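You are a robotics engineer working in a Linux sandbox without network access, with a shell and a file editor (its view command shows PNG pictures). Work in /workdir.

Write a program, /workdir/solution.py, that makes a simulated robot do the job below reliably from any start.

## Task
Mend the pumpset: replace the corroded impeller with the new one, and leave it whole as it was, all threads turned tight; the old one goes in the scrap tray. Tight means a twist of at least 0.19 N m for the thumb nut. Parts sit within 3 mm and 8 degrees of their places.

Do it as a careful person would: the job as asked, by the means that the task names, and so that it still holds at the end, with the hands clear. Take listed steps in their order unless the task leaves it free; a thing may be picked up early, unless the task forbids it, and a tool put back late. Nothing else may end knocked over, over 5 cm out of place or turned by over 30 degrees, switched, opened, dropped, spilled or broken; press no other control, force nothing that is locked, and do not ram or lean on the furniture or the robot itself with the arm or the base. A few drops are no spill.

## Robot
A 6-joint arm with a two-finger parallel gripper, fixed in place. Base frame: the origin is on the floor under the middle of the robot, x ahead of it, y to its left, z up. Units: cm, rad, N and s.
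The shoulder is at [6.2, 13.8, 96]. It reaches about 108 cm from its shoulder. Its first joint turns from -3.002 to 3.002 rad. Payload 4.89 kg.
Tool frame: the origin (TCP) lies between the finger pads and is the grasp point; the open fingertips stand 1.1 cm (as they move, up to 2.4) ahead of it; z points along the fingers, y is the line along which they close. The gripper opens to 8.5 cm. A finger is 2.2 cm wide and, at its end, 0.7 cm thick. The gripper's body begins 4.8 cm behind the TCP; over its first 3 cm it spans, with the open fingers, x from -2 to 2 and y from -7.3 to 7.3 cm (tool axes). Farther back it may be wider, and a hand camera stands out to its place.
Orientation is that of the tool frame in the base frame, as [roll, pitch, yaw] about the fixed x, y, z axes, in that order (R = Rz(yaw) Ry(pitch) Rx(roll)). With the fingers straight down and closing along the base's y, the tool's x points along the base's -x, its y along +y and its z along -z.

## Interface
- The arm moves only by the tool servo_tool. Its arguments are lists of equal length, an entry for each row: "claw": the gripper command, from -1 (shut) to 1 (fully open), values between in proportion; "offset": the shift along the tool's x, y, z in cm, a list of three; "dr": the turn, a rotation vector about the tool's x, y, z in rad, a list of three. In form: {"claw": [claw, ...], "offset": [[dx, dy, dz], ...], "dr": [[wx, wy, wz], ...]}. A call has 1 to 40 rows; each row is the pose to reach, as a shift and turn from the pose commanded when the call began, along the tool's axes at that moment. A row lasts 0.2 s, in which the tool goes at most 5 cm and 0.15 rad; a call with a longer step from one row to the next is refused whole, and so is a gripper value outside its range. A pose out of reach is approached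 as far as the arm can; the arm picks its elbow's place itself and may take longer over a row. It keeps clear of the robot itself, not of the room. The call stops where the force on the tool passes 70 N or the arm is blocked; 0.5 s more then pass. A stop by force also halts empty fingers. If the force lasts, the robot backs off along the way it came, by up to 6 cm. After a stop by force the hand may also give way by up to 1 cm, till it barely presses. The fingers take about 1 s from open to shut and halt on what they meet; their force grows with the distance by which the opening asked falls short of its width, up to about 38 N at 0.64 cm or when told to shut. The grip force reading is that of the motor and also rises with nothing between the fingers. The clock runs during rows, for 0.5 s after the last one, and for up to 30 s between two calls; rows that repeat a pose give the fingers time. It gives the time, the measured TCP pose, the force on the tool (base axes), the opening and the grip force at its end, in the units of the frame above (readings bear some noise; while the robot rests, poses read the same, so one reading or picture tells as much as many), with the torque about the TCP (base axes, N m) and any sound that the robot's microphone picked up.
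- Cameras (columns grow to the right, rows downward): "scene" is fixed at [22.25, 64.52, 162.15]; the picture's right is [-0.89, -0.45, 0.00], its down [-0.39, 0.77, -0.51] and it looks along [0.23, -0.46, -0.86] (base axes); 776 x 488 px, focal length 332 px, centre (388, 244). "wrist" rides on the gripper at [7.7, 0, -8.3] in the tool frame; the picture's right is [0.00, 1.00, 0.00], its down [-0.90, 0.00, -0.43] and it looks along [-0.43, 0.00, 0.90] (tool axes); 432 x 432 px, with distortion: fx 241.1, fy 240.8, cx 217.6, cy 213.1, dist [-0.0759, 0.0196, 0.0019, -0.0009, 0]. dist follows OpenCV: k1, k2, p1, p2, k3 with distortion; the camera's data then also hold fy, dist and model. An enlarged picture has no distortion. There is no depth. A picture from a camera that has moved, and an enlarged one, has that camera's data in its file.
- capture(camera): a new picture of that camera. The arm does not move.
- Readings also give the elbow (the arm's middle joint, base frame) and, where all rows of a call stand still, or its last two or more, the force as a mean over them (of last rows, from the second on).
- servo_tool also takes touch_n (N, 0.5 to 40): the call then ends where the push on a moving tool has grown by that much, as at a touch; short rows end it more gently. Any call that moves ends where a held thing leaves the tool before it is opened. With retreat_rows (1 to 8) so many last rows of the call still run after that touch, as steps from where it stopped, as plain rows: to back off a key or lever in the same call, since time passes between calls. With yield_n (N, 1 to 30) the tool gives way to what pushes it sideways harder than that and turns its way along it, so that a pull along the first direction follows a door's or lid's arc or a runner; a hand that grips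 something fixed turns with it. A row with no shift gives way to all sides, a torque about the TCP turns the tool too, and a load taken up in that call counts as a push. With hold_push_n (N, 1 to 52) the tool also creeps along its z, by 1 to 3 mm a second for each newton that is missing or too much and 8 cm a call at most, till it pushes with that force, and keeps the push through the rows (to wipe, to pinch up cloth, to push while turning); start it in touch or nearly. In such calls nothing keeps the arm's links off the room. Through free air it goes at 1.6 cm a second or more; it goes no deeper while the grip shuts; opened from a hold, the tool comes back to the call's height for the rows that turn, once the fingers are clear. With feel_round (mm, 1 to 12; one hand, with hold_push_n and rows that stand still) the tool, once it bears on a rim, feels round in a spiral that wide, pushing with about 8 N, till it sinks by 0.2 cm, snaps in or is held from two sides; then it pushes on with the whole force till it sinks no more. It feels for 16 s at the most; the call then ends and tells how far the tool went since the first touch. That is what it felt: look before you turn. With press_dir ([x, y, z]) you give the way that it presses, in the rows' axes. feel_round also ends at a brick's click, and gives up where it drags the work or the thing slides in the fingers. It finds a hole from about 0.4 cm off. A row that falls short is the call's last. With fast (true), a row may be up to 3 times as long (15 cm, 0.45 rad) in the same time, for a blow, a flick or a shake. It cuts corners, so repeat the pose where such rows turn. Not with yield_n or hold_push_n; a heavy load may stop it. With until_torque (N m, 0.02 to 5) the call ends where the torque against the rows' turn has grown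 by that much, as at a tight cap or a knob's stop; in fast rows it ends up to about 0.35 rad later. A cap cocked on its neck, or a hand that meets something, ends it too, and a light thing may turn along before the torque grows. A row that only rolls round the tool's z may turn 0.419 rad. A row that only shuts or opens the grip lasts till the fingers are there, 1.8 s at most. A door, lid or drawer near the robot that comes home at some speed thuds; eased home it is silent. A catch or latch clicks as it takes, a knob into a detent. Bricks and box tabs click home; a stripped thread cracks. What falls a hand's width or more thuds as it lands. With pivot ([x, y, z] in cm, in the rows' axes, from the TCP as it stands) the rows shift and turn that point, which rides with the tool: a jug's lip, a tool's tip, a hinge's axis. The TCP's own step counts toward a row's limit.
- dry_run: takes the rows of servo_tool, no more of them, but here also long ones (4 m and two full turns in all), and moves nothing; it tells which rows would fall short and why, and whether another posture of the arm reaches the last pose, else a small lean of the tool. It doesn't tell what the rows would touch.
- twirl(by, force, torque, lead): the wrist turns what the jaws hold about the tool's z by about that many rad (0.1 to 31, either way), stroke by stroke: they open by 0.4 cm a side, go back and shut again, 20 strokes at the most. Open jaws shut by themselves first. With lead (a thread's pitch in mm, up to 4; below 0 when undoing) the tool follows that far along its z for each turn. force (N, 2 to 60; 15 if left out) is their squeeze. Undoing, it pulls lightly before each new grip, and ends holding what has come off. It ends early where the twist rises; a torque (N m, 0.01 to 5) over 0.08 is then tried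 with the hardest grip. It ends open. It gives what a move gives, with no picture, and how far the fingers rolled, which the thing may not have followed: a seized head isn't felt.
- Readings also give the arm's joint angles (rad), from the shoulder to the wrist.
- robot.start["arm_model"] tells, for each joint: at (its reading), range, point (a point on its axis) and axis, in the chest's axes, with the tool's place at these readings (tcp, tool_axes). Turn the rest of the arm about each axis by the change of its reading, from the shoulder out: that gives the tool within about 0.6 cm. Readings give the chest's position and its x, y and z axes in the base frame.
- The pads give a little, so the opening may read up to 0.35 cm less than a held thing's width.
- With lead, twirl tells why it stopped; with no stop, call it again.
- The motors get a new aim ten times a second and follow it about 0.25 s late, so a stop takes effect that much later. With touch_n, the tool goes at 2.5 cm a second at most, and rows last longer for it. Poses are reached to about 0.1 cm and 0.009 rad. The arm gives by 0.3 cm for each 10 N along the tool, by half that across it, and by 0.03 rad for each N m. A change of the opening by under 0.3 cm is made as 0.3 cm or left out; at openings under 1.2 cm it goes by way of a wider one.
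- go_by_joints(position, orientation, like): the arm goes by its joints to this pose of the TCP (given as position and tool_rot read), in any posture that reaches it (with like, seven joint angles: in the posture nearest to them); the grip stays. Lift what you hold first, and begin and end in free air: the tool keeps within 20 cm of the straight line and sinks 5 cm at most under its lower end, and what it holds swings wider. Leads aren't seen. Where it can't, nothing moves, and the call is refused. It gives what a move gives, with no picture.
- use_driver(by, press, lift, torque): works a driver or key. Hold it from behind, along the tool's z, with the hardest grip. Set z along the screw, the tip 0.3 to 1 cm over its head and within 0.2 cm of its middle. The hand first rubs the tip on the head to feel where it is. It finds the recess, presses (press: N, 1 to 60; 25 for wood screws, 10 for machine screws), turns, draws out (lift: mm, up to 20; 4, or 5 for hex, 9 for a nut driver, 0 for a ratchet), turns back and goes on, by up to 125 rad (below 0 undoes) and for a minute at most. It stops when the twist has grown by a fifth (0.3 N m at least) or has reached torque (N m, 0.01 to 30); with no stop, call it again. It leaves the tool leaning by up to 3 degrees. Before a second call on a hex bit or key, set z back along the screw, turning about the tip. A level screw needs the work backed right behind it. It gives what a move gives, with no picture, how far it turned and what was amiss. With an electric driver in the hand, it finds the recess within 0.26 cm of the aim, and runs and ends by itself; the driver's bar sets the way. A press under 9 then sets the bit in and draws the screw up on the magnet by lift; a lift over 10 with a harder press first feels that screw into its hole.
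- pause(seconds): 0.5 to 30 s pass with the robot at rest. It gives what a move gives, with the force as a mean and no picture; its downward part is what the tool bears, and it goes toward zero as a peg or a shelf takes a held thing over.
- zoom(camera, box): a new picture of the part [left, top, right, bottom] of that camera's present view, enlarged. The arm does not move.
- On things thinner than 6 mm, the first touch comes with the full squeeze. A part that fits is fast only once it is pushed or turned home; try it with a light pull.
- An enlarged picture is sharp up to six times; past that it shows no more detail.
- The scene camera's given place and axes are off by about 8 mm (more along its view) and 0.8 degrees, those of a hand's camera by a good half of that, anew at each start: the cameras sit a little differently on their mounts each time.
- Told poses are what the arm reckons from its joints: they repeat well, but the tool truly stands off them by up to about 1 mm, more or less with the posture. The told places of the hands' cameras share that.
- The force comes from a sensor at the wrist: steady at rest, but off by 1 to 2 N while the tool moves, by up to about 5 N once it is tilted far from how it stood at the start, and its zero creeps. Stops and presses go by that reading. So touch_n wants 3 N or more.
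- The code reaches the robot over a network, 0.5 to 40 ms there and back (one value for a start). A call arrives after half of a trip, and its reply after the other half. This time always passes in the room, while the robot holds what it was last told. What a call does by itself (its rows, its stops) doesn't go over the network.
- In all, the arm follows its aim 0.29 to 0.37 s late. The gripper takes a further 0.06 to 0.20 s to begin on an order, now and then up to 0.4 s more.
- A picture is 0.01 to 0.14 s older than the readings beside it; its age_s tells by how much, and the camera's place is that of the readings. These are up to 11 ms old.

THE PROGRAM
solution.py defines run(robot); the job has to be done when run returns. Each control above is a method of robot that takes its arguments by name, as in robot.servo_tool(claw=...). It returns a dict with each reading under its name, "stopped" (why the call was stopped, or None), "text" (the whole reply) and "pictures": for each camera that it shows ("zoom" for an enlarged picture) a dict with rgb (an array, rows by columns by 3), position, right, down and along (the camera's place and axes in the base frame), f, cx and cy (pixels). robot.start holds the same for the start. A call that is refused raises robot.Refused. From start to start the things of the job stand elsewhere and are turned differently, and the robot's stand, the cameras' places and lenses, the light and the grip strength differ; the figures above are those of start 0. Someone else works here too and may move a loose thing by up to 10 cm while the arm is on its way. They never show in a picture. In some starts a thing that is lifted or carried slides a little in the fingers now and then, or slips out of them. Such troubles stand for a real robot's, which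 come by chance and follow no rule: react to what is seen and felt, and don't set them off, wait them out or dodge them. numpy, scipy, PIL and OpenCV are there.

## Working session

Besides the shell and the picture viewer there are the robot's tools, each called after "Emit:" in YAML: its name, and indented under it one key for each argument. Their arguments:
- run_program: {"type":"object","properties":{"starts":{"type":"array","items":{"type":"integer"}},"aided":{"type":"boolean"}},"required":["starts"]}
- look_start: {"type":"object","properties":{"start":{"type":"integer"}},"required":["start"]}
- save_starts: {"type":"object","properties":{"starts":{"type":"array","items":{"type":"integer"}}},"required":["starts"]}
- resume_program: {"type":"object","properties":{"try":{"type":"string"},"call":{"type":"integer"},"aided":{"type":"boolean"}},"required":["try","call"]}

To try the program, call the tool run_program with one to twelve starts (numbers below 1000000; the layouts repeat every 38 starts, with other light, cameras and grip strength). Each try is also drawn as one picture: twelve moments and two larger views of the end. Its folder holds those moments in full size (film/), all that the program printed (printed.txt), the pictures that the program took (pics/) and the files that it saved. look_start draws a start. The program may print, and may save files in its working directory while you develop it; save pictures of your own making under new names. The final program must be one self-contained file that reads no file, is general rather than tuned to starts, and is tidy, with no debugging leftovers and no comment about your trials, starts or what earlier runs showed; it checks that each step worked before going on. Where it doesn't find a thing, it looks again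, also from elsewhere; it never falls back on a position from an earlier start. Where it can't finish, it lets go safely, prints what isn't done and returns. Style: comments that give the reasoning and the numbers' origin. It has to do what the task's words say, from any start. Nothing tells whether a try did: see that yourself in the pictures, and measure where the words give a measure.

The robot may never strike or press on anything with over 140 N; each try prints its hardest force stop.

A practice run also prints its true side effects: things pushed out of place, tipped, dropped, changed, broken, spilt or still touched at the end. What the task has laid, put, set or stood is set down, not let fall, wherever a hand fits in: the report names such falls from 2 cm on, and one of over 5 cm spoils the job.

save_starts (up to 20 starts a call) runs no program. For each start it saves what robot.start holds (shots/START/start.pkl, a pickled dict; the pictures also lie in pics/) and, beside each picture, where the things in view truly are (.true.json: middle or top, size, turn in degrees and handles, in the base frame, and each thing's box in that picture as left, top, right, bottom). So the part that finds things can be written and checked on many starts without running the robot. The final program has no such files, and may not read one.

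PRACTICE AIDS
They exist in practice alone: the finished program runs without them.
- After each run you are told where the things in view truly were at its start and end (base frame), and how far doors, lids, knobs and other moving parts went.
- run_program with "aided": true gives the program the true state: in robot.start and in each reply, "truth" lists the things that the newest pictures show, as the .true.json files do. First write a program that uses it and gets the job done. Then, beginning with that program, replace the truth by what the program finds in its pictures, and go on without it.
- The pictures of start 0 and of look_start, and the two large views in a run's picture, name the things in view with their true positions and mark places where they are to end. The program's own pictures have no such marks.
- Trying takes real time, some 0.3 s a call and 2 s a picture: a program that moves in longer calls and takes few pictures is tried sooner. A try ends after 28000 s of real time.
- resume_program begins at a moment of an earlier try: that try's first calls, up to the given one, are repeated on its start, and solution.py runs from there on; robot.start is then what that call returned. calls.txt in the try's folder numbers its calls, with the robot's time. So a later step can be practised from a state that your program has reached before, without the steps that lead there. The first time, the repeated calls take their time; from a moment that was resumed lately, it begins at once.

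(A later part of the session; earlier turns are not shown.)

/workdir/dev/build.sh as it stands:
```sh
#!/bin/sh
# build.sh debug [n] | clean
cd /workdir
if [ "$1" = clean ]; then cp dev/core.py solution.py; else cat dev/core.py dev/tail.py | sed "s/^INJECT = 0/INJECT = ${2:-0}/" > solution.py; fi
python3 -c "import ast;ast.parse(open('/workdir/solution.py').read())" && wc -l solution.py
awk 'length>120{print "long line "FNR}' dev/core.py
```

```bash
cd /workdir && sed -n 680,1010p dev/core.py
```

```text
        rows = int(max(np.linalg.norm(goal.p - start.p) / step, angle / 0.14)) + 1
        shares = np.r_[np.arange(1, rows + 1) / rows, 1, 1]  # the arm lags by two rows
        path = [start.moved((goal.p - start.p) * s, lean * s).spun(twist * s) for s in shares]
        size = 40 if angle < 3 else 20  # a rotation vector tells no more than half a turn
        for first in range(0, len(path), size):
            steps = [self.aim.inv() @ pose for pose in path[first:first + size]]
            if self.send([s.p for s in steps], [Rotation.from_matrix(s.R).as_rotvec() for s in steps],
                         **({"touch_n": touch} if touch else {})):
                return True
        return False

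    def settle(self, goal):
        """Goes to goal in free air and takes out what error the readings still show."""
        self.move(goal)
        self.aim = self.pose
        if np.linalg.norm(self.aim.p - goal.p) > 0.03:
            self.move(goal)

    def open(self, width):
        self.held, self.claw = None, width / 4.25 - 1
        self.send([np.zeros(3)] * 2, [np.zeros(3)] * 2)

    def shut(self):
        self.open(0.0)

    def hold(self, part, width):
        """Notes that the part, as it is believed to lie, is now in the fingers."""
        self.held, part.grip, part.bite = part, self.pose.inv() @ part.pose, width

    def stroke(self, width, roll, feed=0.0, rate=0.41, torque=None):
        """Sets the fingers, then rolls the last joint to roll while going feed along the tool.

        Tells whether the twist grew by torque on the way. Rows that only roll may turn 0.419 rad."""
        self.claw = width / 4.25 - 1
        angle = roll - self.posture(self.aim)[1]
        rows = int(abs(angle) / rate) + 1
        shares = np.arange(rows + 1) / rows
        return self.send(np.outer(shares, UP * feed), np.outer(shares, UP * angle),
                         **({"until_torque": torque} if torque else {}))


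# ---------------------------------------------------------------------------------------- the job

SWING = 2.7                               # a stroke rolls the last joint from this much on one side to the other
STROKE = 2 * SWING * PITCH / (2 * np.pi)  # and moves a nut this far along its thread
TIGHT = 0.33                              # N m: well over the 0.19 asked, and half of what makes the fingers slip
TRIES = 7


class Job:
    def __init__(self, robot):
        self.robot, self.arm = robot, Arm(robot)
        self.mount = np.zeros(6)
        self.first_tool, self.first_view = self.arm.pose, View(robot.start["pictures"]["wrist"], self.mount)
        self.wood = None
        self.bench = 74.0  # a usual bench height, for the first search; touching the pump gives the true one
        self.pump = self.tray = None
        self.overviews = []
        self.nuts = [Nut("thumb nut", "black") for _ in STUDS]
        self.cover = Cover("cover", "blue")
        self.old, self.new = Impeller("corroded impeller", "green"), Impeller("new impeller", "brass")
        self.parts = self.nuts + [self.cover, self.old, self.new]
        self.retry, self.random = 0, np.random.default_rng(0)

    # ------------------------------------------------------------------ getting about

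    def things(self, but=None):
        """The pose and the solids of all that is known to stand on the bench."""
        things = [(self.pump, PUMP), (self.pump, BASE), (self.tray, TRAY_SOLIDS)]
        things += [(part.pose, part.body) for part in self.parts if part not in (but, self.arm.held)]
        return [(pose, solids) for pose, solids in things if pose]

    def gaps(self, points, but=None):
        """How far the points are from the bench and the known things."""
        return np.min([gaps(pose.inv()(points), solids) for pose, solids in self.things(but)]
                      + [points[:, 2] - self.bench], 0)

    def room(self, points, views):
        """How far the points are from things that aren't known, by the view that shows each best."""
        known = [pose(hull(solids, 0.6)) for pose, solids in self.things()]
        return np.max([view.room(points, known) for view in views], 0)

    def transit(self, goal):
        """The least TCP height at which the fingers and their load pass over everything on the way to goal."""
        aim, part = self.arm.aim, self.arm.held
        lean = max(aim.lean, goal.lean)
        hang = (part.grip(part.hull)[:, 2].max() if part else 2.4) + 8 * lean  # a tilted hand dips its camera
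        swath = np.linspace(aim.p, goal.p, 10)[:, None] * FLAT + circle(2 + (part.radius if part else 3), self.bench, 6)
        # Anything 7 across that isn't known is taken to be tall.
        if lean < 0.2 and self.overviews and self.room(swath, self.overviews).min() > -3.5:
            top = max(pose(hull(solids))[:, 2].max() for pose, solids in self.things())
        else:
            top = self.bench + TALL
        return top + 1.6 + hang  # a part can slide by 1.3 and still be held

    def travel(self, goal):
        """Up, across and down; by touch where the hand may come near the wall behind the pump."""
        height = self.transit(goal)
        for pose in (self.arm.raised(self.arm.aim, height), self.arm.raised(goal, height), goal):
            step = self.arm.aim.inv() @ pose
            if np.linalg.norm(step.p) < 0.05 and np.trace(step.R) > 2.9999:
                continue
            wary = False
            if self.pump:  # the wall is 14 or more behind it, and not quite square to it
                balls = self.arm.balls(pose, self.arm.opening)
                x, y, _ = self.pump.inv()(balls[:, :3]).T
                wary = np.any(balls[:, 3] - x + 0.25 * np.abs(y) > 14)
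            if self.arm.move(pose, touch=12 if wary else None):
                raise Mishap("the hand met something on its way")

    def go_over(self, goal):
        """Goes to a pose just over the pump's parts; straight, if the hand is over that one already."""
        if apart(self.arm.aim.p, goal.p) < 1 and self.arm.aim.lean < 0.1:
            self.arm.move(goal)
        else:
            self.travel(goal)

    def hover(self, point, height, roll=0.0):
        """Brings the camera over a point, but not up to the wall or the robot; the TCP is height over the bench."""
        if self.pump:
            point = point + self.pump.R[:, 0] * max(0.0, -9 - self.pump.inv()(point)[0])
        out = (point - self.arm.shoulder) * FLAT
        point = point * FLAT + unit(out) * max(0.0, 42 - np.linalg.norm(out))
        self.travel(self.arm.down(self.arm.raised(self.arm.down(point), self.bench + height).p, roll))

    def clearance(self, path, opening, part):
        """The least gap that hand and wrist keep to the bench and the known things on their way down to the path."""
        top = self.arm.raised(path[0], self.bench + TALL).p
        path = [path[0].moved((top - path[0].p) * share) for share in (0.7, 0.4, 0.2)] + path
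        balls = np.vstack([self.arm.balls(pose, opening) for pose in path])
        return np.min(self.gaps(balls[:, :3], part) - balls[:, 3])

    def choose(self, part, ways, views):
        """The easiest of the ways that keep the hand clear, and how near it comes to things that aren't known."""
        ways = [way for way in ways if self.arm.reaches(way.tool) and self.arm.reaches(stand_off(way.tool))]
        best, least = None, np.inf
        if ways:
            balls = np.array([self.arm.balls(way.tool, way.opening) for way in ways])
            crowding = np.clip(1 + balls[..., 3] - self.room(balls[..., :3], views), 0, 5)
            # Well before the pump, what isn't bench is the floor beyond its edge, or something low.
            front, _, level = np.moveaxis(self.pump.inv()(balls[..., :3]), 2, 0)
            doubts = np.sum(crowding * (level < np.where(front > 12, 6 - FLANGE, -1)), 1)
            costs = 0.15 * doubts + [way.cost + 0.2 * abs(self.arm.posture(way.tool)[1]) for way in ways]
            # The way that seems best has failed once; let chance have a say.
            costs += self.random.uniform(0, 0.4 * max(0, self.retry - 1), len(ways))
            for i in np.argsort(costs):
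                if costs[i] > least:
                    break
                tool = ways[i].tool
                gap = self.clearance([stand_off(tool), tool.ahead(-2), tool], ways[i].opening, part)
                if gap > 0.05 and costs[i] + max(0.0, 0.5 - gap) < least:
                    best, least = i, costs[i] + max(0.0, 0.5 - gap)
        if best is None:
            raise Mishap(f"the hand has no room or reach for the {part.name}")
        return ways[best], doubts[best]

    # ------------------------------------------------------------------ looking

    def look(self, at=None, radius=0.0):
        """A picture from the hand camera: whole, or enlarged round a point."""
        if at is None:
            view = View(self.robot.capture(camera="wrist")["pictures"]["wrist"], self.mount)
            self.wood = view.wood
        else:
            # The camera rides on the tool, so the first picture's camera tells where the point shows now.
            point, size = (self.first_tool @ self.arm.pose.inv())(at), len(self.first_view.seen)
            half = np.clip(radius * self.first_view.scale(point), size / 12, size / 2)
            middle = np.clip(self.first_view.project(point), half, size - half)
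            box = np.r_[middle - half, middle + half].round().astype(int).tolist()
            view = View(self.robot.zoom(camera="wrist", box=box)["pictures"]["zoom"], self.mount, self.wood)
        view.hide_hand(self.arm.pose, self.arm.opening)
        return view

    def overview(self, point, height, roll=0.0):
        """A whole picture from over a point, without what the hand holds."""
        self.hover(point, height, roll)
        part = self.arm.held
        return self.look().without([part.pose(hull(part.body, 0.5))] if part else [])

    def look_around(self, near=None):
        """Yields whole pictures: from over a likely place, then from all round the pump and along the bench."""
        if near:
            yield self.overview(near.p, 31)
        for x, y, height, roll in ((14, -16, 40, 0), (14, 16, 40, 0), (0, -18, 34, 1.6), (0, 18, 34, -1.6),
                                   (0, 0, 40, 2.7), (30, 0, 40, 0), (14, -36, 40, 0), (14, 36, 40, 0),
                                   (10, -58, 40, 0), (10, 58, 40, 0)):
            yield self.overview(self.pump(np.array([x, y, 0])), height, roll)

    def twins(self, part):
        """The corners of the other parts of its kind, which it mustn't be taken for."""
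        return [other.pose(other.hull) for other in self.parts
                if type(other) is type(part) and other is not part and other.pose]

    def believe(self, part, view, guesses):
        """Takes a part to lie as it is recognised, unless that is inside something else; tells whether it does."""
        pose = recognise(part, view, guesses)
        if not pose or self.gaps(pose(MIDDLE[None]), part)[0] < -0.4:
            return False
        # A single picture tells distance least well, so what seems sunk into the bench comes up along the sight.
        sight = view.camera().p - pose.p
        part.pose = pose.moved(sight / sight[2] * max(0.0, self.bench - pose(part.hull)[:, 2].min()))
        return True

    def track(self, part):
        """Measures a part that lies about as it is believed to; tells whether it does."""
        view = self.look(part.pose(MIDDLE), 1.15 * part.radius + 1.4)
        return self.believe(part, view, [part.pose.moved(shift) for shift in grid(0.35, 0.35)])

    def spot(self, part, view):
        """Seeks a part, however it lies, in what the hand camera sees now; tells whether it is found."""
        inside, around = disc(part.radius), circle(part.radius + 1.0)
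        template = [(inside, part.colour, 0.6), (around, part.colour, -0.6), (inside, "wood", -0.8),
                    (around, "wood", 0.8)]
        places = view.camera().p * FLAT + UP * self.bench + MIDDLE + grid(45, 0.3 + part.radius / 12)
        places = places[np.abs(apart(places, self.arm.shoulder) - 64) < 36]  # as far as the hand gets
        plain = view.without([self.pump(hull(solids, 0.3)) for solids in (PUMP, BASE)] + self.twins(part))
        leads = [(score, pose.p - MIDDLE, 1.0 + 0.2 * part.radius)
                 for score, pose in plain.spots(template, places, least=0.45, count=6)]
        # On the pump, round its foot and in the tray, colours tell little.
        nooks = [(self.pump(UP * z), 6.0) for z in (PLATE_TOP, -1)] + ([(self.tray.p, 6.0)] if self.tray else [])
        nooks += [(point, 4.5) for point in self.pump(circle(7.5, -FLANGE, 6))]
        leads += [(0.8, point, reach) for point, reach in nooks
                  if view.read(view.seen, view.project(point)) and apart(point, view.camera().p) < 35]
        near = (part.pose or self.pump).p
        for _, point, reach in sorted(leads, key=lambda lead: apart(lead[1], near) / 60 - lead[0]):
            close = self.look(point + MIDDLE, 1.15 * part.radius + reach).without(self.twins(part))
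            if self.believe(part, close, rough_poses(part, close, point, reach)):
                return True
        return False

    def find(self, part):
        """Finds a part wherever it is now, and returns a whole picture of its surroundings."""
        for count, view in enumerate(self.look_around(part.pose)):
            as_believed = count == 0 and self.track(part)
            if as_believed and not self.retry:
                return view
            if as_believed or self.spot(part, view):
                # A second look, from elsewhere, has to agree; the pump mustn't hide it from all of them.
                first, side = self.arm.aim.p, np.copysign(12, self.pump.inv()(part.pose.p)[1])
                shifts = np.array([(0, 0, 0), (0, side, 0), (12, 0, 0), (0, -side, 0)])
                for point in Pose(part.pose.p, self.pump.R)(shifts):
                    if apart(point, first) > 6:
                        view = self.overview(point, 30)
                        if self.track(part):
                            return view
        raise Mishap(f"the {part.name} is nowhere to be seen")

    def spot_tray(self, view):
        """Seeks the red scrap tray in a whole picture, by its rim, as it may hold something; tells if it is found."""
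        border = np.array([p for p in grid(1, 0.25) if np.abs(p).max() == 1])
        template = [(border * (TRAY - 0.6), "red", 1.0), (border * (TRAY + 1.2), "red", -1.0)]
        places = view.camera().p * FLAT + UP * (self.bench + TRAY_RIM) + grid(40, 1.5)
        blob = [(np.vstack([circle(4.5), circle(5.2)]), "red", 1.0), (circle(10.5), "red", -1.0)]
        for _, rough in view.spots(blob, places, least=0.25, count=3):
            for _, pose in view.spots(template, rough.p + grid(3.2, 0.4), np.arange(0, np.pi, np.pi / 18), 0.65, 1):
                self.tray = pose.at(self.bench + TRAY_FLOOR)
                return True
        return False

    def inspect(self):
        """Measures how the held part sits in the fingers, along which it may have slid; tells if that worked."""
        part, tool = self.arm.held, self.arm.pose
        view = self.look(part.pose(MIDDLE), 1.15 * part.radius + 1.2)
        slid = [part.pose.moved(tool.R[:, 2] * by) for by in (0, 0.3, 0.6, 0.9, 1.2, -0.3, -0.6)]
        support, pose = best_fit(part.shape, slid, view, [0.12, 0.12, 0.5, 0.02, 0.02, 0.05])
        if support > SURE:
            part.pose, part.grip = pose, tool.inv() @ pose
        return support > SURE

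    def height(self, part):
        """Looks from just over a part's seat how high over it the part lies; inf if it lies askew or elsewhere."""
        if self.arm.held or apart(part.pose.p, part.seat.p) > 2:
            return np.inf
        seat = part.stands(part.seat)[0]
        for roll in (0.0, 1.4, -1.4):
            self.go_over(self.arm.raised(self.arm.down(seat.p, roll), seat.p[2] + 7.5))
            view = self.look(seat(MIDDLE), 1.15 * part.radius + 1.2)
            support, pose = best_fit(part.shape, [seat.moved(UP * z) for z in np.arange(0, 2.1, 0.3)], view,
                                     [0.05, 0.05, 1.0, 0.03, 0.03, 0.05])
            if support > SURE and apart(pose.p, seat.p) < 0.25 and pose.lean < 0.08:
                part.pose = pose
                return pose.p[2] - seat.p[2]
        return np.inf

    # ------------------------------------------------------------------ finding the pump

    def find_pump(self):
        """Finds the pump roughly: a blue disc, and from the hand also its three black nuts."""
        plate = [(disc(5.8, PLATE_TOP), "blue", 1.0), (circle(8.0, PLATE_TOP), "blue", -0.7)]
        whole = plate + [(np.vstack([disc(1.1, 2.6) + stud for stud in STUDS]), "black", 1.0)]
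        places = self.arm.shoulder * FLAT + UP * (self.bench + FLANGE) + grid(100, 1.0)
        places = places[np.abs(apart(places, self.arm.shoulder) - 65) < 35]
        scene = View(self.robot.start["pictures"]["scene"], np.zeros(6))
        stations = [pose.p for _, pose in scene.spots(plate, places, least=0.2, count=3)]
        # Should the scene camera not show it, sweep the hand camera round the robot's front.
        stations += [self.arm.shoulder + turn(UP * a) @ [62, 0, 0] for a in (0.0, 0.7, 1.4, 2.1, -0.7, -1.4)]
        for point in stations:
            for _, rough in self.overview(point, 37).spots(plate, places, least=0.35, count=2):
                view = self.overview(rough.p, 32)
                for _, pose in view.spots(whole, rough.p + grid(3.5, 0.25), np.arange(0, 2.09, 0.07), 0.9, 1):
                    view = self.look(pose.p, 8.5)
                    support, pose = fit(CLOSED_PUMP, pose, [view], [1, 1, 1.5, 0, 0, 0.1], reach=0.7)
                    if support > 0.5:  # lower than SURE, as the camera isn't calibrated yet
                        return pose
        raise Mishap("the pump is nowhere to be seen")

    def measure_pump(self):
        """Measures the pump to a fraction of a millimetre, and with it the hand camera's true mount.

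        Seen with the hand at three rolls, an error in the mount goes round with the hand while the pump
        stays put, so the two can be told apart. Only their heights can't; a touch on the boss gives that."""
        self.mount[:] = 0
        self.arm.open(8.5)
        rough = self.find_pump()
        views, seeming = [self.look(rough.p, 8.5)], []
        for roll in (2.09, -2.09, 0.0):
            self.travel(self.arm.raised(self.arm.down(rough.p, roll), rough.p[2] + 10))
            views.append(self.look(rough.p, 8.5))
            seeming.append(max((fit(CLOSED_PUMP, rough.moved(s), views[-1:], [1, 1, 1, 0, 0, 0.05], reach=0.6)
                                for s in grid(1.4, 0.7)), key=lambda result: result[0])[1])
        middle = np.mean([pose.p for pose in seeming], 0)
        self.arm.shut()
        self.arm.move(self.arm.down(middle + UP * (BOSS_TOP + tip_length(0) + 2.8)))
        if not self.arm.move(self.arm.aim.moved(-UP * 5.4), step=0.15, touch=4):
            raise Mishap("the cover's boss isn't where it was seen")
        pump = Pose(middle, seeming[-1].R).at(self.arm.pose.p[2] - tip_length(0) - BOSS_TOP)
        self.arm.move(self.arm.aim.moved(UP * 2))
        self.mount[:3] = views[-1].told.R.T @ (pump.p - seeming[-1].p)
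        support, pump = fit(CLOSED_PUMP, pump, views, [0.5, 0.5, 0, 0, 0, 0.05], [0.5] * 3 + [0.01] * 3, reach=0.6)
        if support < SURE:
            raise Mishap("the pump can't be measured")
```

```bash
cd /workdir && sed -n 1010,1340p dev/core.py; cat dev/tail.py
```

```text
            raise Mishap("the pump can't be measured")
        # The studs look alike every third of a turn; the two ports tell the back from the front.
        ports = np.array([(x, y, -0.5) for x in (-6.8, -7.5) for y in (-2.2, -1.5, 1.5, 2.2)])
        pump = max(self.cover.stands(pump), key=lambda pose: sum(view.share("blue", pose(ports)) for view in views))
        self.pump, self.bench = pump, pump.p[2] - FLANGE
        self.cover.pose = self.cover.seat = pump
        for nut, stud in zip(self.nuts, STUDS):
            nut.pose = nut.seat = pump @ Pose(stud + UP * PLATE_TOP)

    def survey(self):
        """Maps the bare bench, and makes sure of the spare and the tray before anything is taken apart."""
        self.arm.open(8.5)
        views = []
        for view in self.look_around():
            views.append(view)
            found = [self.new.pose or self.spot(self.new, view), self.tray or self.spot_tray(view)]
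            if all(found) and len(views) >= 2:
                self.overviews = views
                return
        raise Mishap("the scrap tray is nowhere to be seen" if self.new.pose else "there is no new impeller to be seen")

    # ------------------------------------------------------------------ picking and placing

    def reach_in(self, part, tool):
        """From just behind a grasp, feels its way forward to it."""
        self.arm.settle(tool.ahead(-2.6))
        if self.arm.move(tool, step=0.4, touch=6):
            raise Mishap(f"the fingers met something on the way to the {part.name}")

    def check_grip(self, part, width):
        if not width - 0.45 < self.arm.opening < width + 0.9:
            raise Mishap(f"the fingers missed the {part.name}")

    def take(self, part):
        """Finds a part wherever it lies, grips it and lifts it clear; nothing to do if it is in hand."""
        if self.arm.held is part:
            return
        self.arm.open(8.5)
        views = [self.find(part)]
        planned, doubt = self.choose(part, part.grasps(), views)
        if doubt > 0.5:  # something is near: see it from both sides
            views += [self.overview(part.pose.p, 31, side) for side in (1.8, -1.8)]
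            planned, _ = self.choose(part, part.grasps(), views + self.overviews)
        self.arm.open(planned.opening)
        self.travel(stand_off(planned.tool))
        # It may have been moved meanwhile, and from here it shows best.
        if not self.track(part):
            raise Mishap(f"the {part.name} is no longer where it was")
        way = min(part.grasps(), key=lambda w: np.linalg.norm(w.tool.R - planned.tool.R) + abs(w.width - planned.width))
        self.reach_in(part, way.tool)
        self.arm.shut()
        self.check_grip(part, way.width)
        part.pose = way.pose
        self.arm.hold(part, way.width)
        self.lift(part)

    def lift(self, part):
        """Draws the held part clear: straight up off the pump, elsewhere back the way the hand came."""
        aim, on_pump = self.arm.aim, part.bottom() > self.pump.p[2] - 4
        goal = aim.moved(UP * 2.6) if on_pump else aim.ahead(-2.6 - 6 * aim.lean)
        if self.arm.move(goal, step=0.25, touch=part.pull):  # slowly, for the sake of the studs and the shaft
            self.arm.open(part.bite + SPARE)
            raise Mishap(f"the {part.name} is stuck")
        out = (part.pose(MIDDLE) - self.pump.p) * FLAT
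        under = 9.3 + part.radius - np.linalg.norm(out)  # the ports and the terminal box overhang
        if under > 0 and not on_pump:
            self.arm.move(self.arm.aim.moved(unit(out) * under), touch=10)

    def release(self):
        self.arm.open(self.arm.held.bite + SPARE)
        self.arm.move(self.arm.aim.ahead(-2.6 - 6 * self.arm.aim.lean), step=1.0)

    def set_down(self, part, point):
        """Lowers the held part till it stands on the surface at point, and only then lets go."""
        way, _ = self.choose(part, part.releases(self.arm.aim, point), self.overviews)
        self.travel(way.tool.moved(UP * 3.8))  # over any loose thing, also if the part has slid
        touched = self.arm.move(way.tool.moved(-UP * 1.5), step=0.2, touch=4)
        slack = 0.4 if self.inspect() and way.tool.lean < 0.5 else 1.6
        if not touched or abs(part.bottom() - point[2]) > slack:
            raise Mishap(f"the {part.name} didn't come down on a bare surface")
        self.release()

    def free_place(self, part):
        """A patch of bare bench, with room for the fingers, as near as may be to the pump's front."""
        front = self.pump(np.array([17, 0, -FLANGE])) + self.random.uniform(-2, 2, 3) * FLAT * max(0, self.retry - 1)
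        places = front + grid(28, 1.0)
        # The gripper's body has to clear the pump, too.
        room = np.min([self.room(places, self.overviews), apart(places, self.pump.p) - 12,
                       *[gaps(pose.inv()(places + UP), solids) for pose, solids in self.things()]], 0)
        good = (room > max(part.radius + 2.5, 5.0)) & (np.abs(apart(places, self.arm.shoulder) - 57) < 27)
        if not good.any():
            raise Mishap(f"there is no free place for the {part.name}")
        return places[good][apart(places[good], front).argmin()]

    def park(self, part):
        self.take(part)
        try:
            self.set_down(part, self.free_place(part))
        except Mishap:
            if self.arm.held:  # the bench isn't as it was mapped
                self.back_off()
                self.overviews = [view for _, view in zip(range(2), self.look_around())]
            raise

    def fetch(self, part):
        """Takes a part so that it hangs straight by its knob; till then it is set down, more upright each time."""
        for _ in range(5):
            self.take(part)
            if part.bite == part.width and self.inspect() and -part.grip.R[2, 2] > np.cos(0.08):
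                return
            self.park(part)
        raise Mishap(f"the {part.name} can't be taken straight")

    def tool_for(self, part, pose):
        """The tool pose that puts the held part at pose, turning it as little as the arm allows."""
        for stand in part.stands(pose):
            tool = stand @ part.grip.inv()
            if self.arm.reaches(tool) and self.clearance([tool], part.width + SPARE, part) > -0.3:
                return tool
        raise Mishap(f"the hand can't bring the {part.name} to its place")

    def insert(self, part, catch, rest):
        """Threads the held part onto its stud or shaft.

        catch and rest are the heights over its seat at which it would ride on the tip, and at which it comes
        to rest when it is on. If it rides, it is tried again a little to each side."""
        self.travel(self.tool_for(part, part.seat).moved(UP * (catch + 1.5)))
        for nudge in [np.zeros(3), np.zeros(3), *circle(0.15, 0, 6)]:
            if not self.inspect():
                break
            tool = self.tool_for(part, part.seat.moved(nudge))
            self.arm.settle(tool.moved(UP * (catch + 0.4)))
            self.arm.move(tool.moved(UP * (rest - 0.6)), step=0.12, touch=5)
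            if self.inspect() and part.pose.p[2] < part.seat.p[2] + catch - 0.3:
                return
            self.arm.move(self.arm.aim.at(tool.p[2] + catch + 1.0), step=0.4)
        raise Mishap(f"the {part.name} doesn't go on")

    def press(self, part, force):
        """Pushes the held part down to its seat, lets go and looks whether it is there.

        The aim lies lower by what the arm gives, 0.3 for 10 N, and by what the knob may slide in the pads."""
        self.arm.move(self.arm.aim.moved(-UP * (part.pose.p[2] - part.seat.p[2] + 0.3 + 0.06 * force)), 0.1, force)
        self.release()
        if self.height(part) > 0.2:
            raise Mishap(f"the {part.name} isn't home")

    # ------------------------------------------------------------------ the nuts

    def onto_nut(self, nut, height):
        """Brings the open fingers round a nut that is height over its seat; the roll axis is the stud's."""
        tool = self.arm.down(nut.seat.p + UP * (height + 0.55 + tip_length(nut.width)))
        self.arm.open(nut.width + SPARE)
        self.go_over(tool.ahead(-2.6))
        self.reach_in(nut, tool)

    def off_nut(self, nut):
        self.arm.open(nut.width + SPARE)
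        self.arm.move(self.arm.aim.ahead(-2.6), step=1.0)

    def undo(self, nut, height):
        """Unscrews a nut stroke by stroke, rising with its thread, till a light pull lifts it."""
        self.onto_nut(nut, height)
        for risen in height + STROKE * np.arange(1, 15):
            self.arm.stroke(nut.width + SPARE, SWING)
            self.arm.stroke(0.0, -SWING, -STROKE)
            self.check_grip(nut, nut.width)
            if risen > THREAD:
                here, nut.pose = self.arm.aim, nut.seat.moved(UP * min(risen, THREAD + 0.1))
                self.arm.hold(nut, nut.width)
                if not self.arm.move(here.moved(UP * 1.2), step=0.15, touch=6):
                    self.arm.stroke(0.0, 0.0)
                    return
                self.arm.held = None
                self.arm.move(here, step=0.3)
        raise Mishap("a nut doesn't come off")

    def run_down(self, nut, height):
        """Screws a nut down its stud till it is snug."""
        self.onto_nut(nut, height)
        for left in height - STROKE * np.arange(12):
            self.arm.stroke(nut.width + SPARE, -SWING)
            # A stop comes 0.3 s late and the twist grows by 1 N m a radian, so the last turn goes slowly.
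            snug = self.arm.stroke(0.0, SWING, np.clip(left, 0, STROKE), 0.41 if left > 1.8 * STROKE else 0.14, 0.1)
            self.check_grip(nut, nut.width)
            if snug:
                break
        self.off_nut(nut)

    def twist(self):
        """The twist that the tool exerts, clockwise from above; the sensor tells what comes back."""
        return self.arm.state["moment"][2]

    def tighten(self, nut):
        """Turns a snug nut on in small steps till the wrist, at rest, reads the full twist."""
        self.onto_nut(nut, 0.0)
        for _ in range(4):
            self.arm.stroke(nut.width + SPARE, -1.0)
            zero = self.twist()
            self.arm.shut()
            self.check_grip(nut, nut.width)
            while self.arm.posture(self.arm.aim)[1] < 2.4:
                missing = TIGHT - (self.twist() - zero)
                if missing <= 0:
                    self.off_nut(nut)
                    return
                self.arm.move(self.arm.aim.spun(min(0.7 * missing + 0.03, 0.25)))
        raise Mishap("a nut doesn't get tight")

    # ------------------------------------------------------------------ the steps

    def remove_nut(self, nut):
        height = self.height(nut)
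        if height < THREAD + 0.3:
            self.undo(nut, height)
        self.park(nut)

    def measure_seat(self):
        """The old impeller shows where the new one has to sit, and how the shaft's square is turned."""
        old = self.old
        self.arm.open(8.5)
        for roll in (0.0, 1.5, -1.5):
            self.travel(self.arm.down(self.pump.p + UP * 6.5, roll))
            old.pose = self.pump.moved(-UP)  # it lies 1 below the flange
            if self.track(old) and apart(old.pose.p, self.pump.p) < 0.25:
                old.seat = self.new.seat = Pose(self.pump.at(old.pose.p[2]).p, old.pose.level().R)
                return
        raise Mishap("the old impeller can't be seen in the pump")

    def scrap_old(self):
        old = self.old
        self.fetch(old)
        if not any(map(self.spot_tray, self.look_around(self.tray))):
            raise Mishap("the scrap tray is nowhere to be seen")
        # The tray's floor leaves 1.9 to spare all round; half of that is spent on an easier reach.
        self.set_down(old, self.tray.p + unit((self.arm.shoulder - self.tray.p) * FLAT))
        self.arm.open(8.5)
        self.spot_tray(self.find(old))
        if np.any(np.abs(self.tray.inv()(old.pose.p)) > TRAY + [-2.5, -2.5, 1.0]):
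            raise Mishap("the old impeller isn't in the tray")

    def fit_new(self):
        self.fetch(self.new)
        self.insert(self.new, SHAFT_TOP, 1.0)
        self.press(self.new, 38)  # twice what the fit takes

    def fit_cover(self):
        self.fetch(self.cover)
        self.insert(self.cover, STUD_TOP, 0.0)
        self.press(self.cover, 12)

    def fit_nut(self, nut):
        """Sets a nut on its stud, unless it is there already, and runs it down."""
        height = self.height(nut)
        if height > THREAD + 0.3:
            self.fetch(nut)
            self.insert(nut, STUD_TOP - PLATE_TOP, THREAD)
            self.release()
            height = self.height(nut)
        if height > THREAD + 0.3:
            raise Mishap("a nut doesn't sit on its stud")
        self.run_down(nut, height)
        if self.height(nut) > 0.25:
            raise Mishap("a nut doesn't run down its thread")

    def check_pump(self):
        self.arm.open(8.5)
        self.hover(self.pump.p, 28)
        support, pose = fit(CLOSED_PUMP, self.pump, [self.look(self.pump.p, 8.5)], [0.1, 0.1, 0.1, 0, 0, 0.02])
        if support < SURE or np.linalg.norm(pose.p - self.pump.p) > 0.25:
            raise Mishap("the pump doesn't look as it did")

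    # ------------------------------------------------------------------ the whole

    def steps(self):
        nuts = list(enumerate(self.nuts, 1))
        return [("find the pump", self.measure_pump),
                ("find the new impeller and the scrap tray", self.survey),
                *[(f"take off nut {k}", self.remove_nut, nut) for k, nut in nuts],
                ("take off the cover", self.park, self.cover),
                ("measure the impeller's seat", self.measure_seat),
                ("put the old impeller in the scrap tray", self.scrap_old),
                ("press the new impeller home", self.fit_new),
                ("put the cover back", self.fit_cover),
                *[(f"run on nut {k}", self.fit_nut, nut) for k, nut in nuts],
                *[(f"tighten nut {k}", self.tighten, nut) for k, nut in nuts],
                ("check the closed pump", self.check_pump)]

    def back_off(self):
        """After a mishap: lets go of anything not known to be held, and draws the hand back a little."""
        arm = self.arm
        if not arm.held and arm.claw == -1 and arm.opening > 0.3:
            arm.open(arm.opening + SPARE)
        if arm.aim.p[2] < self.bench + FLANGE + 6:
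            arm.move(arm.aim.moved(UP * 3) if arm.held else arm.aim.ahead(-3 - 6 * arm.aim.lean), step=0.5, touch=30)

    def attempt(self, name, action, *what):
        """Does a step, again after any trouble; tells whether it got done."""
        for self.retry in range(TRIES):
            try:
                if self.retry:
                    self.back_off()
                action(*what)
                return True
            except (Mishap, self.robot.Refused, ArithmeticError, IndexError, ValueError, cv2.error) as trouble:
                print(f"{name}: {trouble}")
        return False

    def withdraw(self):
        """Sets down whatever is still held and takes the hand up out of the way."""
        self.back_off()
        if self.arm.held:
            self.park(self.arm.held)
        self.arm.move(self.arm.raised(self.arm.aim, self.bench + TALL + 6))


def run(robot):
    job = Job(robot)
    steps = job.steps()
    while steps and job.attempt(*steps[0]):
        steps.pop(0)
    job.attempt("withdraw", job.withdraw)
    print("Not done: " + "; ".join(step[0] for step in steps) if steps else "The pumpset is mended.")


# ======================= development only =======================
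import sys as _sys, traceback as _tb, pickle as _pk, time as _time
_real_run = run
_J = [None]
INJECT = 0
def _fmt(x):
    if isinstance(x, Pose): return 'P(%.2f %.2f %.2f y%.1f l%.1f)' % (*x.p, np.degrees(np.arctan2(x.R[1,0],x.R[0,0])), np.degrees(np.arccos(np.clip(x.R[2,2] if x.lean > 0.5 and False else abs(x.R[2,2]),-1,1))) * np.sign(x.R[2,2]))
    if isinstance(x, Part): return x.name
    if isinstance(x, View): return 'view'
    if isinstance(x, Way): return 'Way(%s w%.1f c%.2f roll %.2f skew %.0f)' % (_fmt(x.tool), x.width, x.cost, _J[0].arm.posture(x.tool)[1], np.degrees(np.arccos(np.clip(-x.tool.R[:,2] @ x.pose.R[:,2],-1,1))))
    if hasattr(x, '__next__'): return ''
    if isinstance(x, np.ndarray): return str(np.round(x, 2).tolist())
    if isinstance(x, (float, np.floating)): return '%.3f' % x
    if isinstance(x, (list, tuple)): return '[' + ' '.join(_fmt(y) for y in x[:6]) + ']'
    if callable(x): return ''
    return str(x)
class _Proxy:
    def __init__(s, robot, log):
        s._r = robot; s.start = robot.start; s.Refused = robot.Refused; s.n = 0; s.log = log; s.truth = {}; s.t = 0; s.drops = 0; s.rng = np.random.default_rng(int(robot.start['pictures']['scene']['rgb'].sum()) % 100000); s.last = robot.start
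    def _call(s, name, **kw):
        s.n += 1
        r = getattr(s._r, name)(**kw); s.t = r.get('t', s.t)
        if r.get('truth') is not None: s.truth = r['truth']
        if name == 'servo_tool':
            s.last = r
            ex = [x for x in r['text'].split('\n') if not x.startswith(('t:','position','tool_rot','contact_f','moment','gripper_w','grip_f','joint','elbow','chest','stopped','mean force'))]
            s.log('   #%d rows %d %s p %s F %s M %s w %s j6 %.2f %s %s' % (s.n, len(kw['claw']), {k:v for k,v in kw.items() if k not in ('claw','offset','dr')} or '', r['position'], r['contact_force'], r['moment'], r['gripper_width'], r['joint angles'][-1], (r['stopped'] or '')[:110], ex or ''))
        else:
            s.log('   #%d %s %s' % (s.n, name, kw.get('box', '')))
            _pk.dump((list(r['pictures'].values())[0], {k: v for k, v in s.last.items() if k != 'pictures'}, r.get('truth'), s.job.mount.copy()), open('v%03d.pkl' % s.n, 'wb'))
        return r
    def servo_tool(s, **kw):
        off = np.array(kw['offset']); part = s.job.arm.held
        if INJECT and part and s.drops < INJECT and 'touch_n' not in kw and len(off) >= 6 and np.linalg.norm(off[-1][:2]) > 6 and part.bite == part.width:
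            pts = s.job.arm.aim(off); d = apart(pts, s.job.pump.p); ks = [k for k in range(len(off) - 2) if 1 < d[k] < 11]
            if ks and s.rng.random() < 0.4:
                k = int(s.rng.choice(ks)); s.drops += 1; w = (part.bite + 0.6) / 4.25 - 1
                n = k + 1; kw = dict(claw=[-1] * n + [w] * 3 + [-1] * 3, offset=kw['offset'][:n] + [kw['offset'][k]] * 6, dr=kw['dr'][:n] + [kw['dr'][k]] * 6)
                s.log(' ! INJECT drop %s at r=%.1f' % (part.name, d[k]))
                r = dict(s._call('servo_tool', **kw)); r['stopped'] = 'injected'; return r
        return s._call('servo_tool', **kw)
    def capture(s, **kw): return s._call('capture', **kw)
    def zoom(s, **kw): return s._call('zoom', **kw)
    def pause(s, **kw): return s._call('pause', **kw)
def run(robot):
    f = open('log.txt', 'w')
    def log(m): f.write('%6.1f %s\n' % (px.t, m)); f.flush()
    px = _Proxy(robot, log)
    names = {'cover': 'pump cover'}
    def truth(part):
        ts = [t for t in px.truth if t['name'] == names.get(part.name, part.name)]
        if not ts or part.pose is None: return ''
        t = min(ts, key=lambda t: np.linalg.norm(np.array(t['centre']) - part.pose(UP * 1.2)))
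        return ' | est %s true c%s y%s t%s err %s' % (_fmt(part.pose), t['centre'], t['yaw'], t['tilt'], _fmt(part.pose(UP * 1.2) - t['centre']))
    def wrapm(cls, name):
        fn = getattr(cls, name)
        def w(self, *a, **k):
            px.job = _J[0] = self
            held = self.arm.held
            if name != 'transit': log('> %s %s' % (name, _fmt(a)))
            try: r = fn(self, *a, **k)
            except Exception as e:
                log('! %s %r' % (name, e))
                if name in STEPS: log('   TRUTH ' + str([(t['name'], t.get('centre'), t.get('tilt')) for t in px.truth]))
                raise
            part = next((x for x in a if isinstance(x, Part)), held)
            if name == 'transit':
                log('   # transit %.1f %s' % (r, held.name if held else '')); return r
            log('< %s %s%s%s' % (name, _fmt(r) if r is not None else '', truth(part) if part else '', ' grip ' + _fmt(part.grip) if name == 'inspect' else ''))
            if name == 'measure_pump': log('   pump %s mount %s' % (_fmt(self.pump), np.round(self.mount, 4)) + truth(self.cover))
            return r
        setattr(cls, name, w)
    STEPS = 'measure_pump survey remove_nut measure_seat scrap_old fit_new fit_cover fit_nut tighten check_pump withdraw'.split()
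    for n in STEPS + 'find_pump track spot find spot_tray inspect height choose reach_in take lift fetch set_down free_place park insert press undo run_down back_off transit'.split():
        if hasattr(Job, n): wrapm(Job, n)
    g = globals(); bf = g['best_fit']
    def best_fit_logged(*a, **k):
        r = bf(*a, **k); log('     fit %s' % _fmt(r)); return r
    g['best_fit'] = best_fit_logged
    try: _real_run(px)
    except Exception:
        log(_tb.format_exc()); print(_tb.format_exc()[-600:])
    finally: f.close()
```

```bash
cd /workdir && sh dev/build.sh debug 0
```

```text
1417 solution.py
```

Emit:
run_program:
  starts: [17,21,23,26,27,28,30,31,33,34,35,37]
  aided: true

```text
start 17: the program ran to its end; ended at 911 s after 418 calls; force stops 0; side effects: none; picture: runs/018_start17/film.png
truly, at the start (base frame, cm): new impeller middle [37.4, 48.0, 75.2], turned 167.0 degrees; pump cover middle [55.5, 48.5, 91.4], turned -45.0 degrees; thumb nut middle [52.2, 45.1, 92.1], turned -45.0 degrees; thumb nut middle [60.0, 47.2, 92.1], turned -45.0 degrees; thumb nut middle [54.3, 53.0, 92.1], turned -45.0 degrees; scrap tray top [36.7, 67.9, 74.4], turned -45.0 degrees
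truly, at the end (base frame, cm): pump cover middle [55.5, 48.5, 91.4], turned -45.0 degrees; thumb nut middle [52.2, 45.1, 92.1], turned 175.0 degrees; thumb nut middle [60.0, 47.2, 92.1], turned 178.0 degrees; thumb nut middle [54.3, 53.0, 92.1], turned 115.0 degrees; corroded impeller middle [36.5, 67.3, 75.6], turned -21.0 degrees; scrap tray top [36.7, 67.9, 74.4], turned -45.0 degrees; leaflet middle [89.6, 53.3, 87.3], turned -53.0 degrees; scrap tray middle [36.7, 67.9, 75.2], turned -45.0 degrees
The pumpset is mended.

start 21: the program ran to its end; ended at 935 s after 449 calls; force stops 0; side effects: none; picture: runs/018_start21/film.png
truly, at the start (base frame, cm): new impeller middle [66.1, 44.6, 75.2], turned 52.0 degrees; pump cover middle [52.0, 52.0, 91.4], turned -45.0 degrees; thumb nut middle [48.6, 48.6, 92.1], turned -45.0 degrees; thumb nut middle [56.5, 50.8, 92.1], turned -45.0 degrees; thumb nut middle [50.8, 56.5, 92.1], turned -45.0 degrees; scrap tray top [33.2, 71.4, 74.4], turned -45.0 degrees
truly, at the end (base frame, cm): pump cover middle [51.9, 52.0, 91.4], turned -45.0 degrees; thumb nut middle [48.6, 48.6, 92.1], turned 141.0 degrees; thumb nut middle [56.5, 50.8, 92.1], turned 94.0 degrees; thumb nut middle [50.8, 56.5, 92.1], turned 150.0 degrees; corroded impeller middle [33.1, 70.8, 75.6], turned -31.0 degrees; scrap tray top [33.2, 71.4, 74.4], turned -45.0 degrees; scrap tray middle [33.2, 71.4, 75.2], turned -45.0 degrees
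The pumpset is mended.

start 23: the program ran to its end; ended at 952 s after 446 calls; force stops 0; side effects: none; picture: runs/018_start23/film.png
truly, at the start (base frame, cm): new impeller middle [49.6, 55.5, 75.2], turned 116.0 degrees; pump cover middle [62.6, 48.5, 91.4], turned -45.0 degrees; thumb nut middle [59.2, 45.1, 92.1], turned -45.0 degrees; thumb nut middle [67.1, 47.2, 92.1], turned -45.0 degrees; thumb nut middle [61.3, 53.0, 92.1], turned -45.0 degrees; scrap tray top [43.8, 67.9, 74.4], turned -45.0 degrees
truly, at the end (base frame, cm): pump cover middle [62.6, 48.6, 91.4], turned -45.0 degrees; thumb nut middle [59.2, 45.1, 92.1], turned 90.0 degrees; thumb nut middle [67.1, 47.2, 92.1], turned 71.0 degrees; thumb nut middle [61.3, 53.0, 92.1], turned 76.0 degrees; corroded impeller middle [43.3, 67.0, 75.6], turned -24.0 degrees; scrap tray top [43.8, 67.9, 74.4], turned -45.0 degrees; scrap tray middle [43.8, 67.9, 75.2], turned -45.0 degrees; leaflet middle [99.0, 40.1, 87.3], turned -41.0 degrees
put the cover back: the cover is no longer where it was
The pumpset is mended.

start 26: the program ran to its end; ended at 1083 s after 528 calls; force stops 0; side effects: none; picture: runs/018_start26/film.png
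truly, at the start (base frame, cm): new impeller middle [59.4, 63.1, 75.2], turned 157.0 degrees; pump cover middle [59.0, 44.9, 91.4], turned -45.0 degrees; thumb nut middle [55.7, 41.6, 92.1], turned -45.0 degrees; thumb nut middle [63.6, 43.7, 92.1], turned -45.0 degrees; thumb nut middle [57.8, 49.4, 92.1], turned -45.0 degrees; scrap tray top [40.3, 64.3, 74.4], turned -45.0 degrees
truly, at the end (base frame, cm): pump cover middle [59.1, 45.0, 91.4], turned -45.0 degrees; thumb nut middle [55.7, 41.6, 92.1], turned 73.0 degrees; thumb nut middle [63.6, 43.7, 92.1], turned 155.0 degrees; thumb nut middle [57.8, 49.4, 92.1], turned 86.0 degrees; corroded impeller middle [40.0, 63.7, 75.6], turned -24.0 degrees; scrap tray top [40.3, 64.3, 74.4], turned -45.0 degrees; scrap tray middle [40.3, 64.3, 75.2], turned -45.0 degrees; leaflet middle [92.6, 34.8, 87.3], turned -41.0 degrees
run on nut 3: the thumb nut is no longer where it was
The pumpset is mended.

start 27: the program ran to its end; ended at 919 s after 441 calls; force stops 0; side effects: none; picture: runs/018_start27/film.png
truly, at the start (base frame, cm): new impeller middle [38.4, 57.6, 75.2], turned 80.0 degrees; pump cover middle [55.5, 62.6, 91.4], turned -45.0 degrees; thumb nut middle [52.2, 59.3, 92.1], turned -45.0 degrees; thumb nut middle [60.0, 61.4, 92.1], turned -45.0 degrees; thumb nut middle [54.3, 67.1, 92.1], turned -45.0 degrees; scrap tray top [36.8, 82.0, 74.4], turned -45.0 degrees
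truly, at the end (base frame, cm): pump cover middle [55.5, 62.7, 91.4], turned -45.0 degrees; thumb nut middle [52.2, 59.3, 92.1], turned 154.0 degrees; thumb nut middle [60.0, 61.4, 92.1], turned 90.0 degrees; thumb nut middle [54.3, 67.1, 92.1], turned 119.0 degrees; corroded impeller middle [36.6, 81.3, 75.6], turned -29.0 degrees; scrap tray top [36.8, 82.0, 74.4], turned -45.0 degrees; scrap tray middle [36.8, 82.0, 75.2], turned -45.0 degrees
put the cover back: the cover is no longer where it was
The pumpset is mended.

start 28: the program ran to its end; ended at 977 s after 450 calls; force stops 0; side effects: none; picture: runs/018_start28/film.png
truly, at the start (base frame, cm): new impeller middle [76.0, 25.9, 75.2], turned 80.0 degrees; pump cover middle [62.6, 48.4, 91.4], turned -45.0 degrees; thumb nut middle [59.3, 45.1, 92.1], turned -45.0 degrees; thumb nut middle [67.1, 47.2, 92.1], turned -45.0 degrees; thumb nut middle [61.4, 53.0, 92.1], turned -45.0 degrees; scrap tray top [43.8, 67.9, 74.4], turned -45.0 degrees
truly, at the end (base frame, cm): pump cover middle [62.6, 48.5, 91.4], turned -45.0 degrees; thumb nut middle [59.3, 45.1, 92.1], turned 93.0 degrees; thumb nut middle [67.1, 47.2, 92.1], turned 81.0 degrees; thumb nut middle [61.4, 53.0, 92.1], turned 61.0 degrees; corroded impeller middle [43.5, 67.1, 75.6], turned -24.0 degrees; scrap tray top [43.8, 67.9, 74.4], turned -45.0 degrees; scrap tray middle [43.8, 67.9, 75.2], turned -45.0 degrees
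press the new impeller home: the new impeller is no longer where it was
The pumpset is mended.

start 30: the program ran to its end; ended at 923 s after 430 calls; force stops 0; side effects: none; picture: runs/018_start30/film.png
truly, at the start (base frame, cm): new impeller middle [46.9, 44.4, 75.2], turned 3.0 degrees; pump cover middle [59.0, 59.1, 91.4], turned -45.0 degrees; thumb nut middle [55.7, 55.7, 92.1], turned -45.0 degrees; thumb nut middle [63.6, 57.9, 92.1], turned -45.0 degrees; thumb nut middle [57.8, 63.6, 92.1], turned -45.0 degrees; scrap tray top [40.3, 78.5, 74.4], turned -45.0 degrees
truly, at the end (base frame, cm): pump cover middle [59.0, 59.1, 91.4], turned -45.0 degrees; thumb nut middle [55.7, 55.7, 92.1], turned 97.0 degrees; thumb nut middle [63.6, 57.9, 92.1], turned 88.0 degrees; thumb nut middle [57.8, 63.6, 92.1], turned 120.0 degrees; corroded impeller middle [39.8, 77.6, 75.6], turned -32.0 degrees; scrap tray top [40.3, 78.5, 74.4], turned -45.0 degrees; leaflet middle [92.1, 61.2, 87.3], turned -58.0 degrees; scrap tray middle [40.3, 78.5, 75.2], turned -45.0 degrees
The pumpset is mended.

start 31: the program ran to its end; ended at 987 s after 446 calls; force stops 0; side effects: none; picture: runs/018_start31/film.png
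truly, at the start (base frame, cm): new impeller middle [67.5, 26.5, 75.2], turned -72.0 degrees; pump cover middle [62.6, 55.5, 91.4], turned -45.0 degrees; thumb nut middle [59.3, 52.2, 92.1], turned -45.0 degrees; thumb nut middle [67.1, 54.3, 92.1], turned -45.0 degrees; thumb nut middle [61.4, 60.0, 92.1], turned -45.0 degrees; scrap tray top [43.8, 75.0, 74.4], turned -45.0 degrees
truly, at the end (base frame, cm): pump cover middle [62.6, 55.5, 91.4], turned -45.0 degrees; thumb nut middle [59.3, 52.2, 92.1], turned 92.0 degrees; thumb nut middle [67.1, 54.3, 92.1], turned 89.0 degrees; thumb nut middle [61.4, 60.0, 92.1], turned 68.0 degrees; corroded impeller middle [43.7, 74.4, 75.6], turned -21.0 degrees; scrap tray top [43.8, 75.0, 74.4], turned -45.0 degrees; scrap tray middle [43.8, 75.0, 75.2], turned -45.0 degrees; leaflet middle [100.2, 57.5, 87.3], turned -47.0 degrees
put the cover back: the cover is no longer where it was
The pumpset is mended.

start 33: the program ran to its end; ended at 928 s after 433 calls; force stops 0; side effects: none; picture: runs/018_start33/film.png
truly, at the start (base frame, cm): new impeller middle [71.4, 27.2, 75.2], turned -151.0 degrees; pump cover middle [62.6, 55.5, 91.4], turned -45.0 degrees; thumb nut middle [59.3, 52.2, 92.1], turned -45.0 degrees; thumb nut middle [67.1, 54.3, 92.1], turned -45.0 degrees; thumb nut middle [61.4, 60.0, 92.1], turned -45.0 degrees; scrap tray top [43.8, 75.0, 74.4], turned -45.0 degrees
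truly, at the end (base frame, cm): pump cover middle [62.6, 55.5, 91.4], turned -45.0 degrees; thumb nut middle [59.3, 52.2, 92.1], turned 98.0 degrees; thumb nut middle [67.1, 54.3, 92.1], turned 92.0 degrees; thumb nut middle [61.4, 60.0, 92.1], turned 94.0 degrees; corroded impeller middle [43.7, 74.2, 75.6], turned -21.0 degrees; scrap tray top [43.8, 75.0, 74.4], turned -45.0 degrees; scrap tray middle [43.8, 75.0, 75.2], turned -45.0 degrees; leaflet middle [96.9, 53.1, 87.3], turned -40.0 degrees
The pumpset is mended.

start 34: the program ran to its end; ended at 1182 s after 575 calls; force stops 0; side effects: none; picture: runs/018_start34/film.png
truly, at the start (base frame, cm): new impeller middle [70.3, 37.4, 75.2], turned 155.0 degrees; pump cover middle [62.6, 48.5, 91.4], turned -45.0 degrees; thumb nut middle [59.2, 45.1, 92.1], turned -45.0 degrees; thumb nut middle [67.1, 47.2, 92.1], turned -45.0 degrees; thumb nut middle [61.3, 53.0, 92.1], turned -45.0 degrees; scrap tray top [43.8, 67.9, 74.4], turned -45.0 degrees
truly, at the end (base frame, cm): pump cover middle [62.6, 48.5, 91.4], turned -45.0 degrees; thumb nut middle [59.2, 45.1, 92.1], turned 53.0 degrees; thumb nut middle [67.1, 47.2, 92.1], turned -130.0 degrees; thumb nut middle [61.3, 53.0, 92.1], turned -37.0 degrees; corroded impeller middle [43.2, 67.2, 75.6], turned -24.0 degrees; scrap tray top [43.8, 67.9, 74.4], turned -45.0 degrees; leaflet middle [94.1, 47.4, 87.3], turned -40.0 degrees; scrap tray middle [43.8, 67.9, 75.2], turned -45.0 degrees
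take off nut 2: the thumb nut slipped out of the fingers
run on nut 3: the thumb nut slipped out of the fingers
The pumpset is mended.

start 35: the program ran to its end; ended at 704 s after 358 calls; force stops 0; side effects: sparepump nut0 is still touched; picture: runs/018_start35/film.png
truly, at the start (base frame, cm): new impeller middle [56.2, 32.9, 75.2], turned -110.0 degrees; pump cover middle [55.5, 55.5, 91.4], turned -45.0 degrees; thumb nut middle [52.2, 52.2, 92.1], turned -45.0 degrees; thumb nut middle [60.0, 54.3, 92.1], turned -45.0 degrees; thumb nut middle [54.3, 60.0, 92.1], turned -45.0 degrees; scrap tray top [36.8, 75.0, 74.4], turned -45.0 degrees
truly, at the end (base frame, cm): pump cover middle [55.6, 55.5, 91.4], turned -45.0 degrees; thumb nut middle [44.4, 27.8, 130.0], turned -84.0 degrees; thumb nut middle [39.5, 47.3, 75.2], turned 117.0 degrees; thumb nut middle [37.4, 40.2, 75.2], turned -163.0 degrees; corroded impeller middle [36.5, 74.1, 75.6], turned -32.0 degrees; scrap tray top [36.8, 75.0, 74.4], turned -45.0 degrees
put the cover back: the cover is no longer where it was
run on nut 1: the thumb nut slipped out of the fingers
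run on nut 1: the thumb nut didn't come down on a bare surface
run on nut 1: the thumb nut didn't come down on a bare surface
run on nut 1: there is no free place for the thumb nut
run on nut 1: there is no free place for the thumb nut
run on nut 1: there is no free place for the thumb nut
run on nut 1: there is no free place for the thumb nut
withdraw: there is no free place for the thumb nut
withdraw: there is no free place for the thumb nut
withdraw: there is no free place for the thumb nut
withdraw: there is no free place for the thumb nut
withdraw: there is no free place for the thumb nut
withdraw: there is no free place for the thumb nut
withdraw: there is no free place for the thumb nut
Not done: run on nut 1; run on nut 2; run on nut 3; tighten nut 1; tighten nut 2; tighten nut 3; check the closed pump

start 37: the program ran to its end; ended at 930 s after 428 calls; force stops 0; side effects: none; picture: runs/018_start37/film.png
truly, at the start (base frame, cm): new impeller middle [69.4, 37.0, 75.2], turned -166.0 degrees; pump cover middle [66.1, 52.0, 91.4], turned -45.0 degrees; thumb nut middle [62.8, 48.7, 92.1], turned -45.0 degrees; thumb nut middle [70.6, 50.8, 92.1], turned -45.0 degrees; thumb nut middle [64.9, 56.5, 92.1], turned -45.0 degrees; scrap tray top [47.3, 71.4, 74.4], turned -45.0 degrees
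truly, at the end (base frame, cm): pump cover middle [66.1, 52.0, 91.4], turned -45.0 degrees; thumb nut middle [62.8, 48.7, 92.1], turned 99.0 degrees; thumb nut middle [70.6, 50.8, 92.1], turned 95.0 degrees; thumb nut middle [64.9, 56.5, 92.1], turned 154.0 degrees; corroded impeller middle [47.0, 70.5, 75.6], turned -24.0 degrees; scrap tray top [47.3, 71.4, 74.4], turned -45.0 degrees; scrap tray middle [47.3, 71.4, 75.2], turned -45.0 degrees
The pumpset is mended.
```

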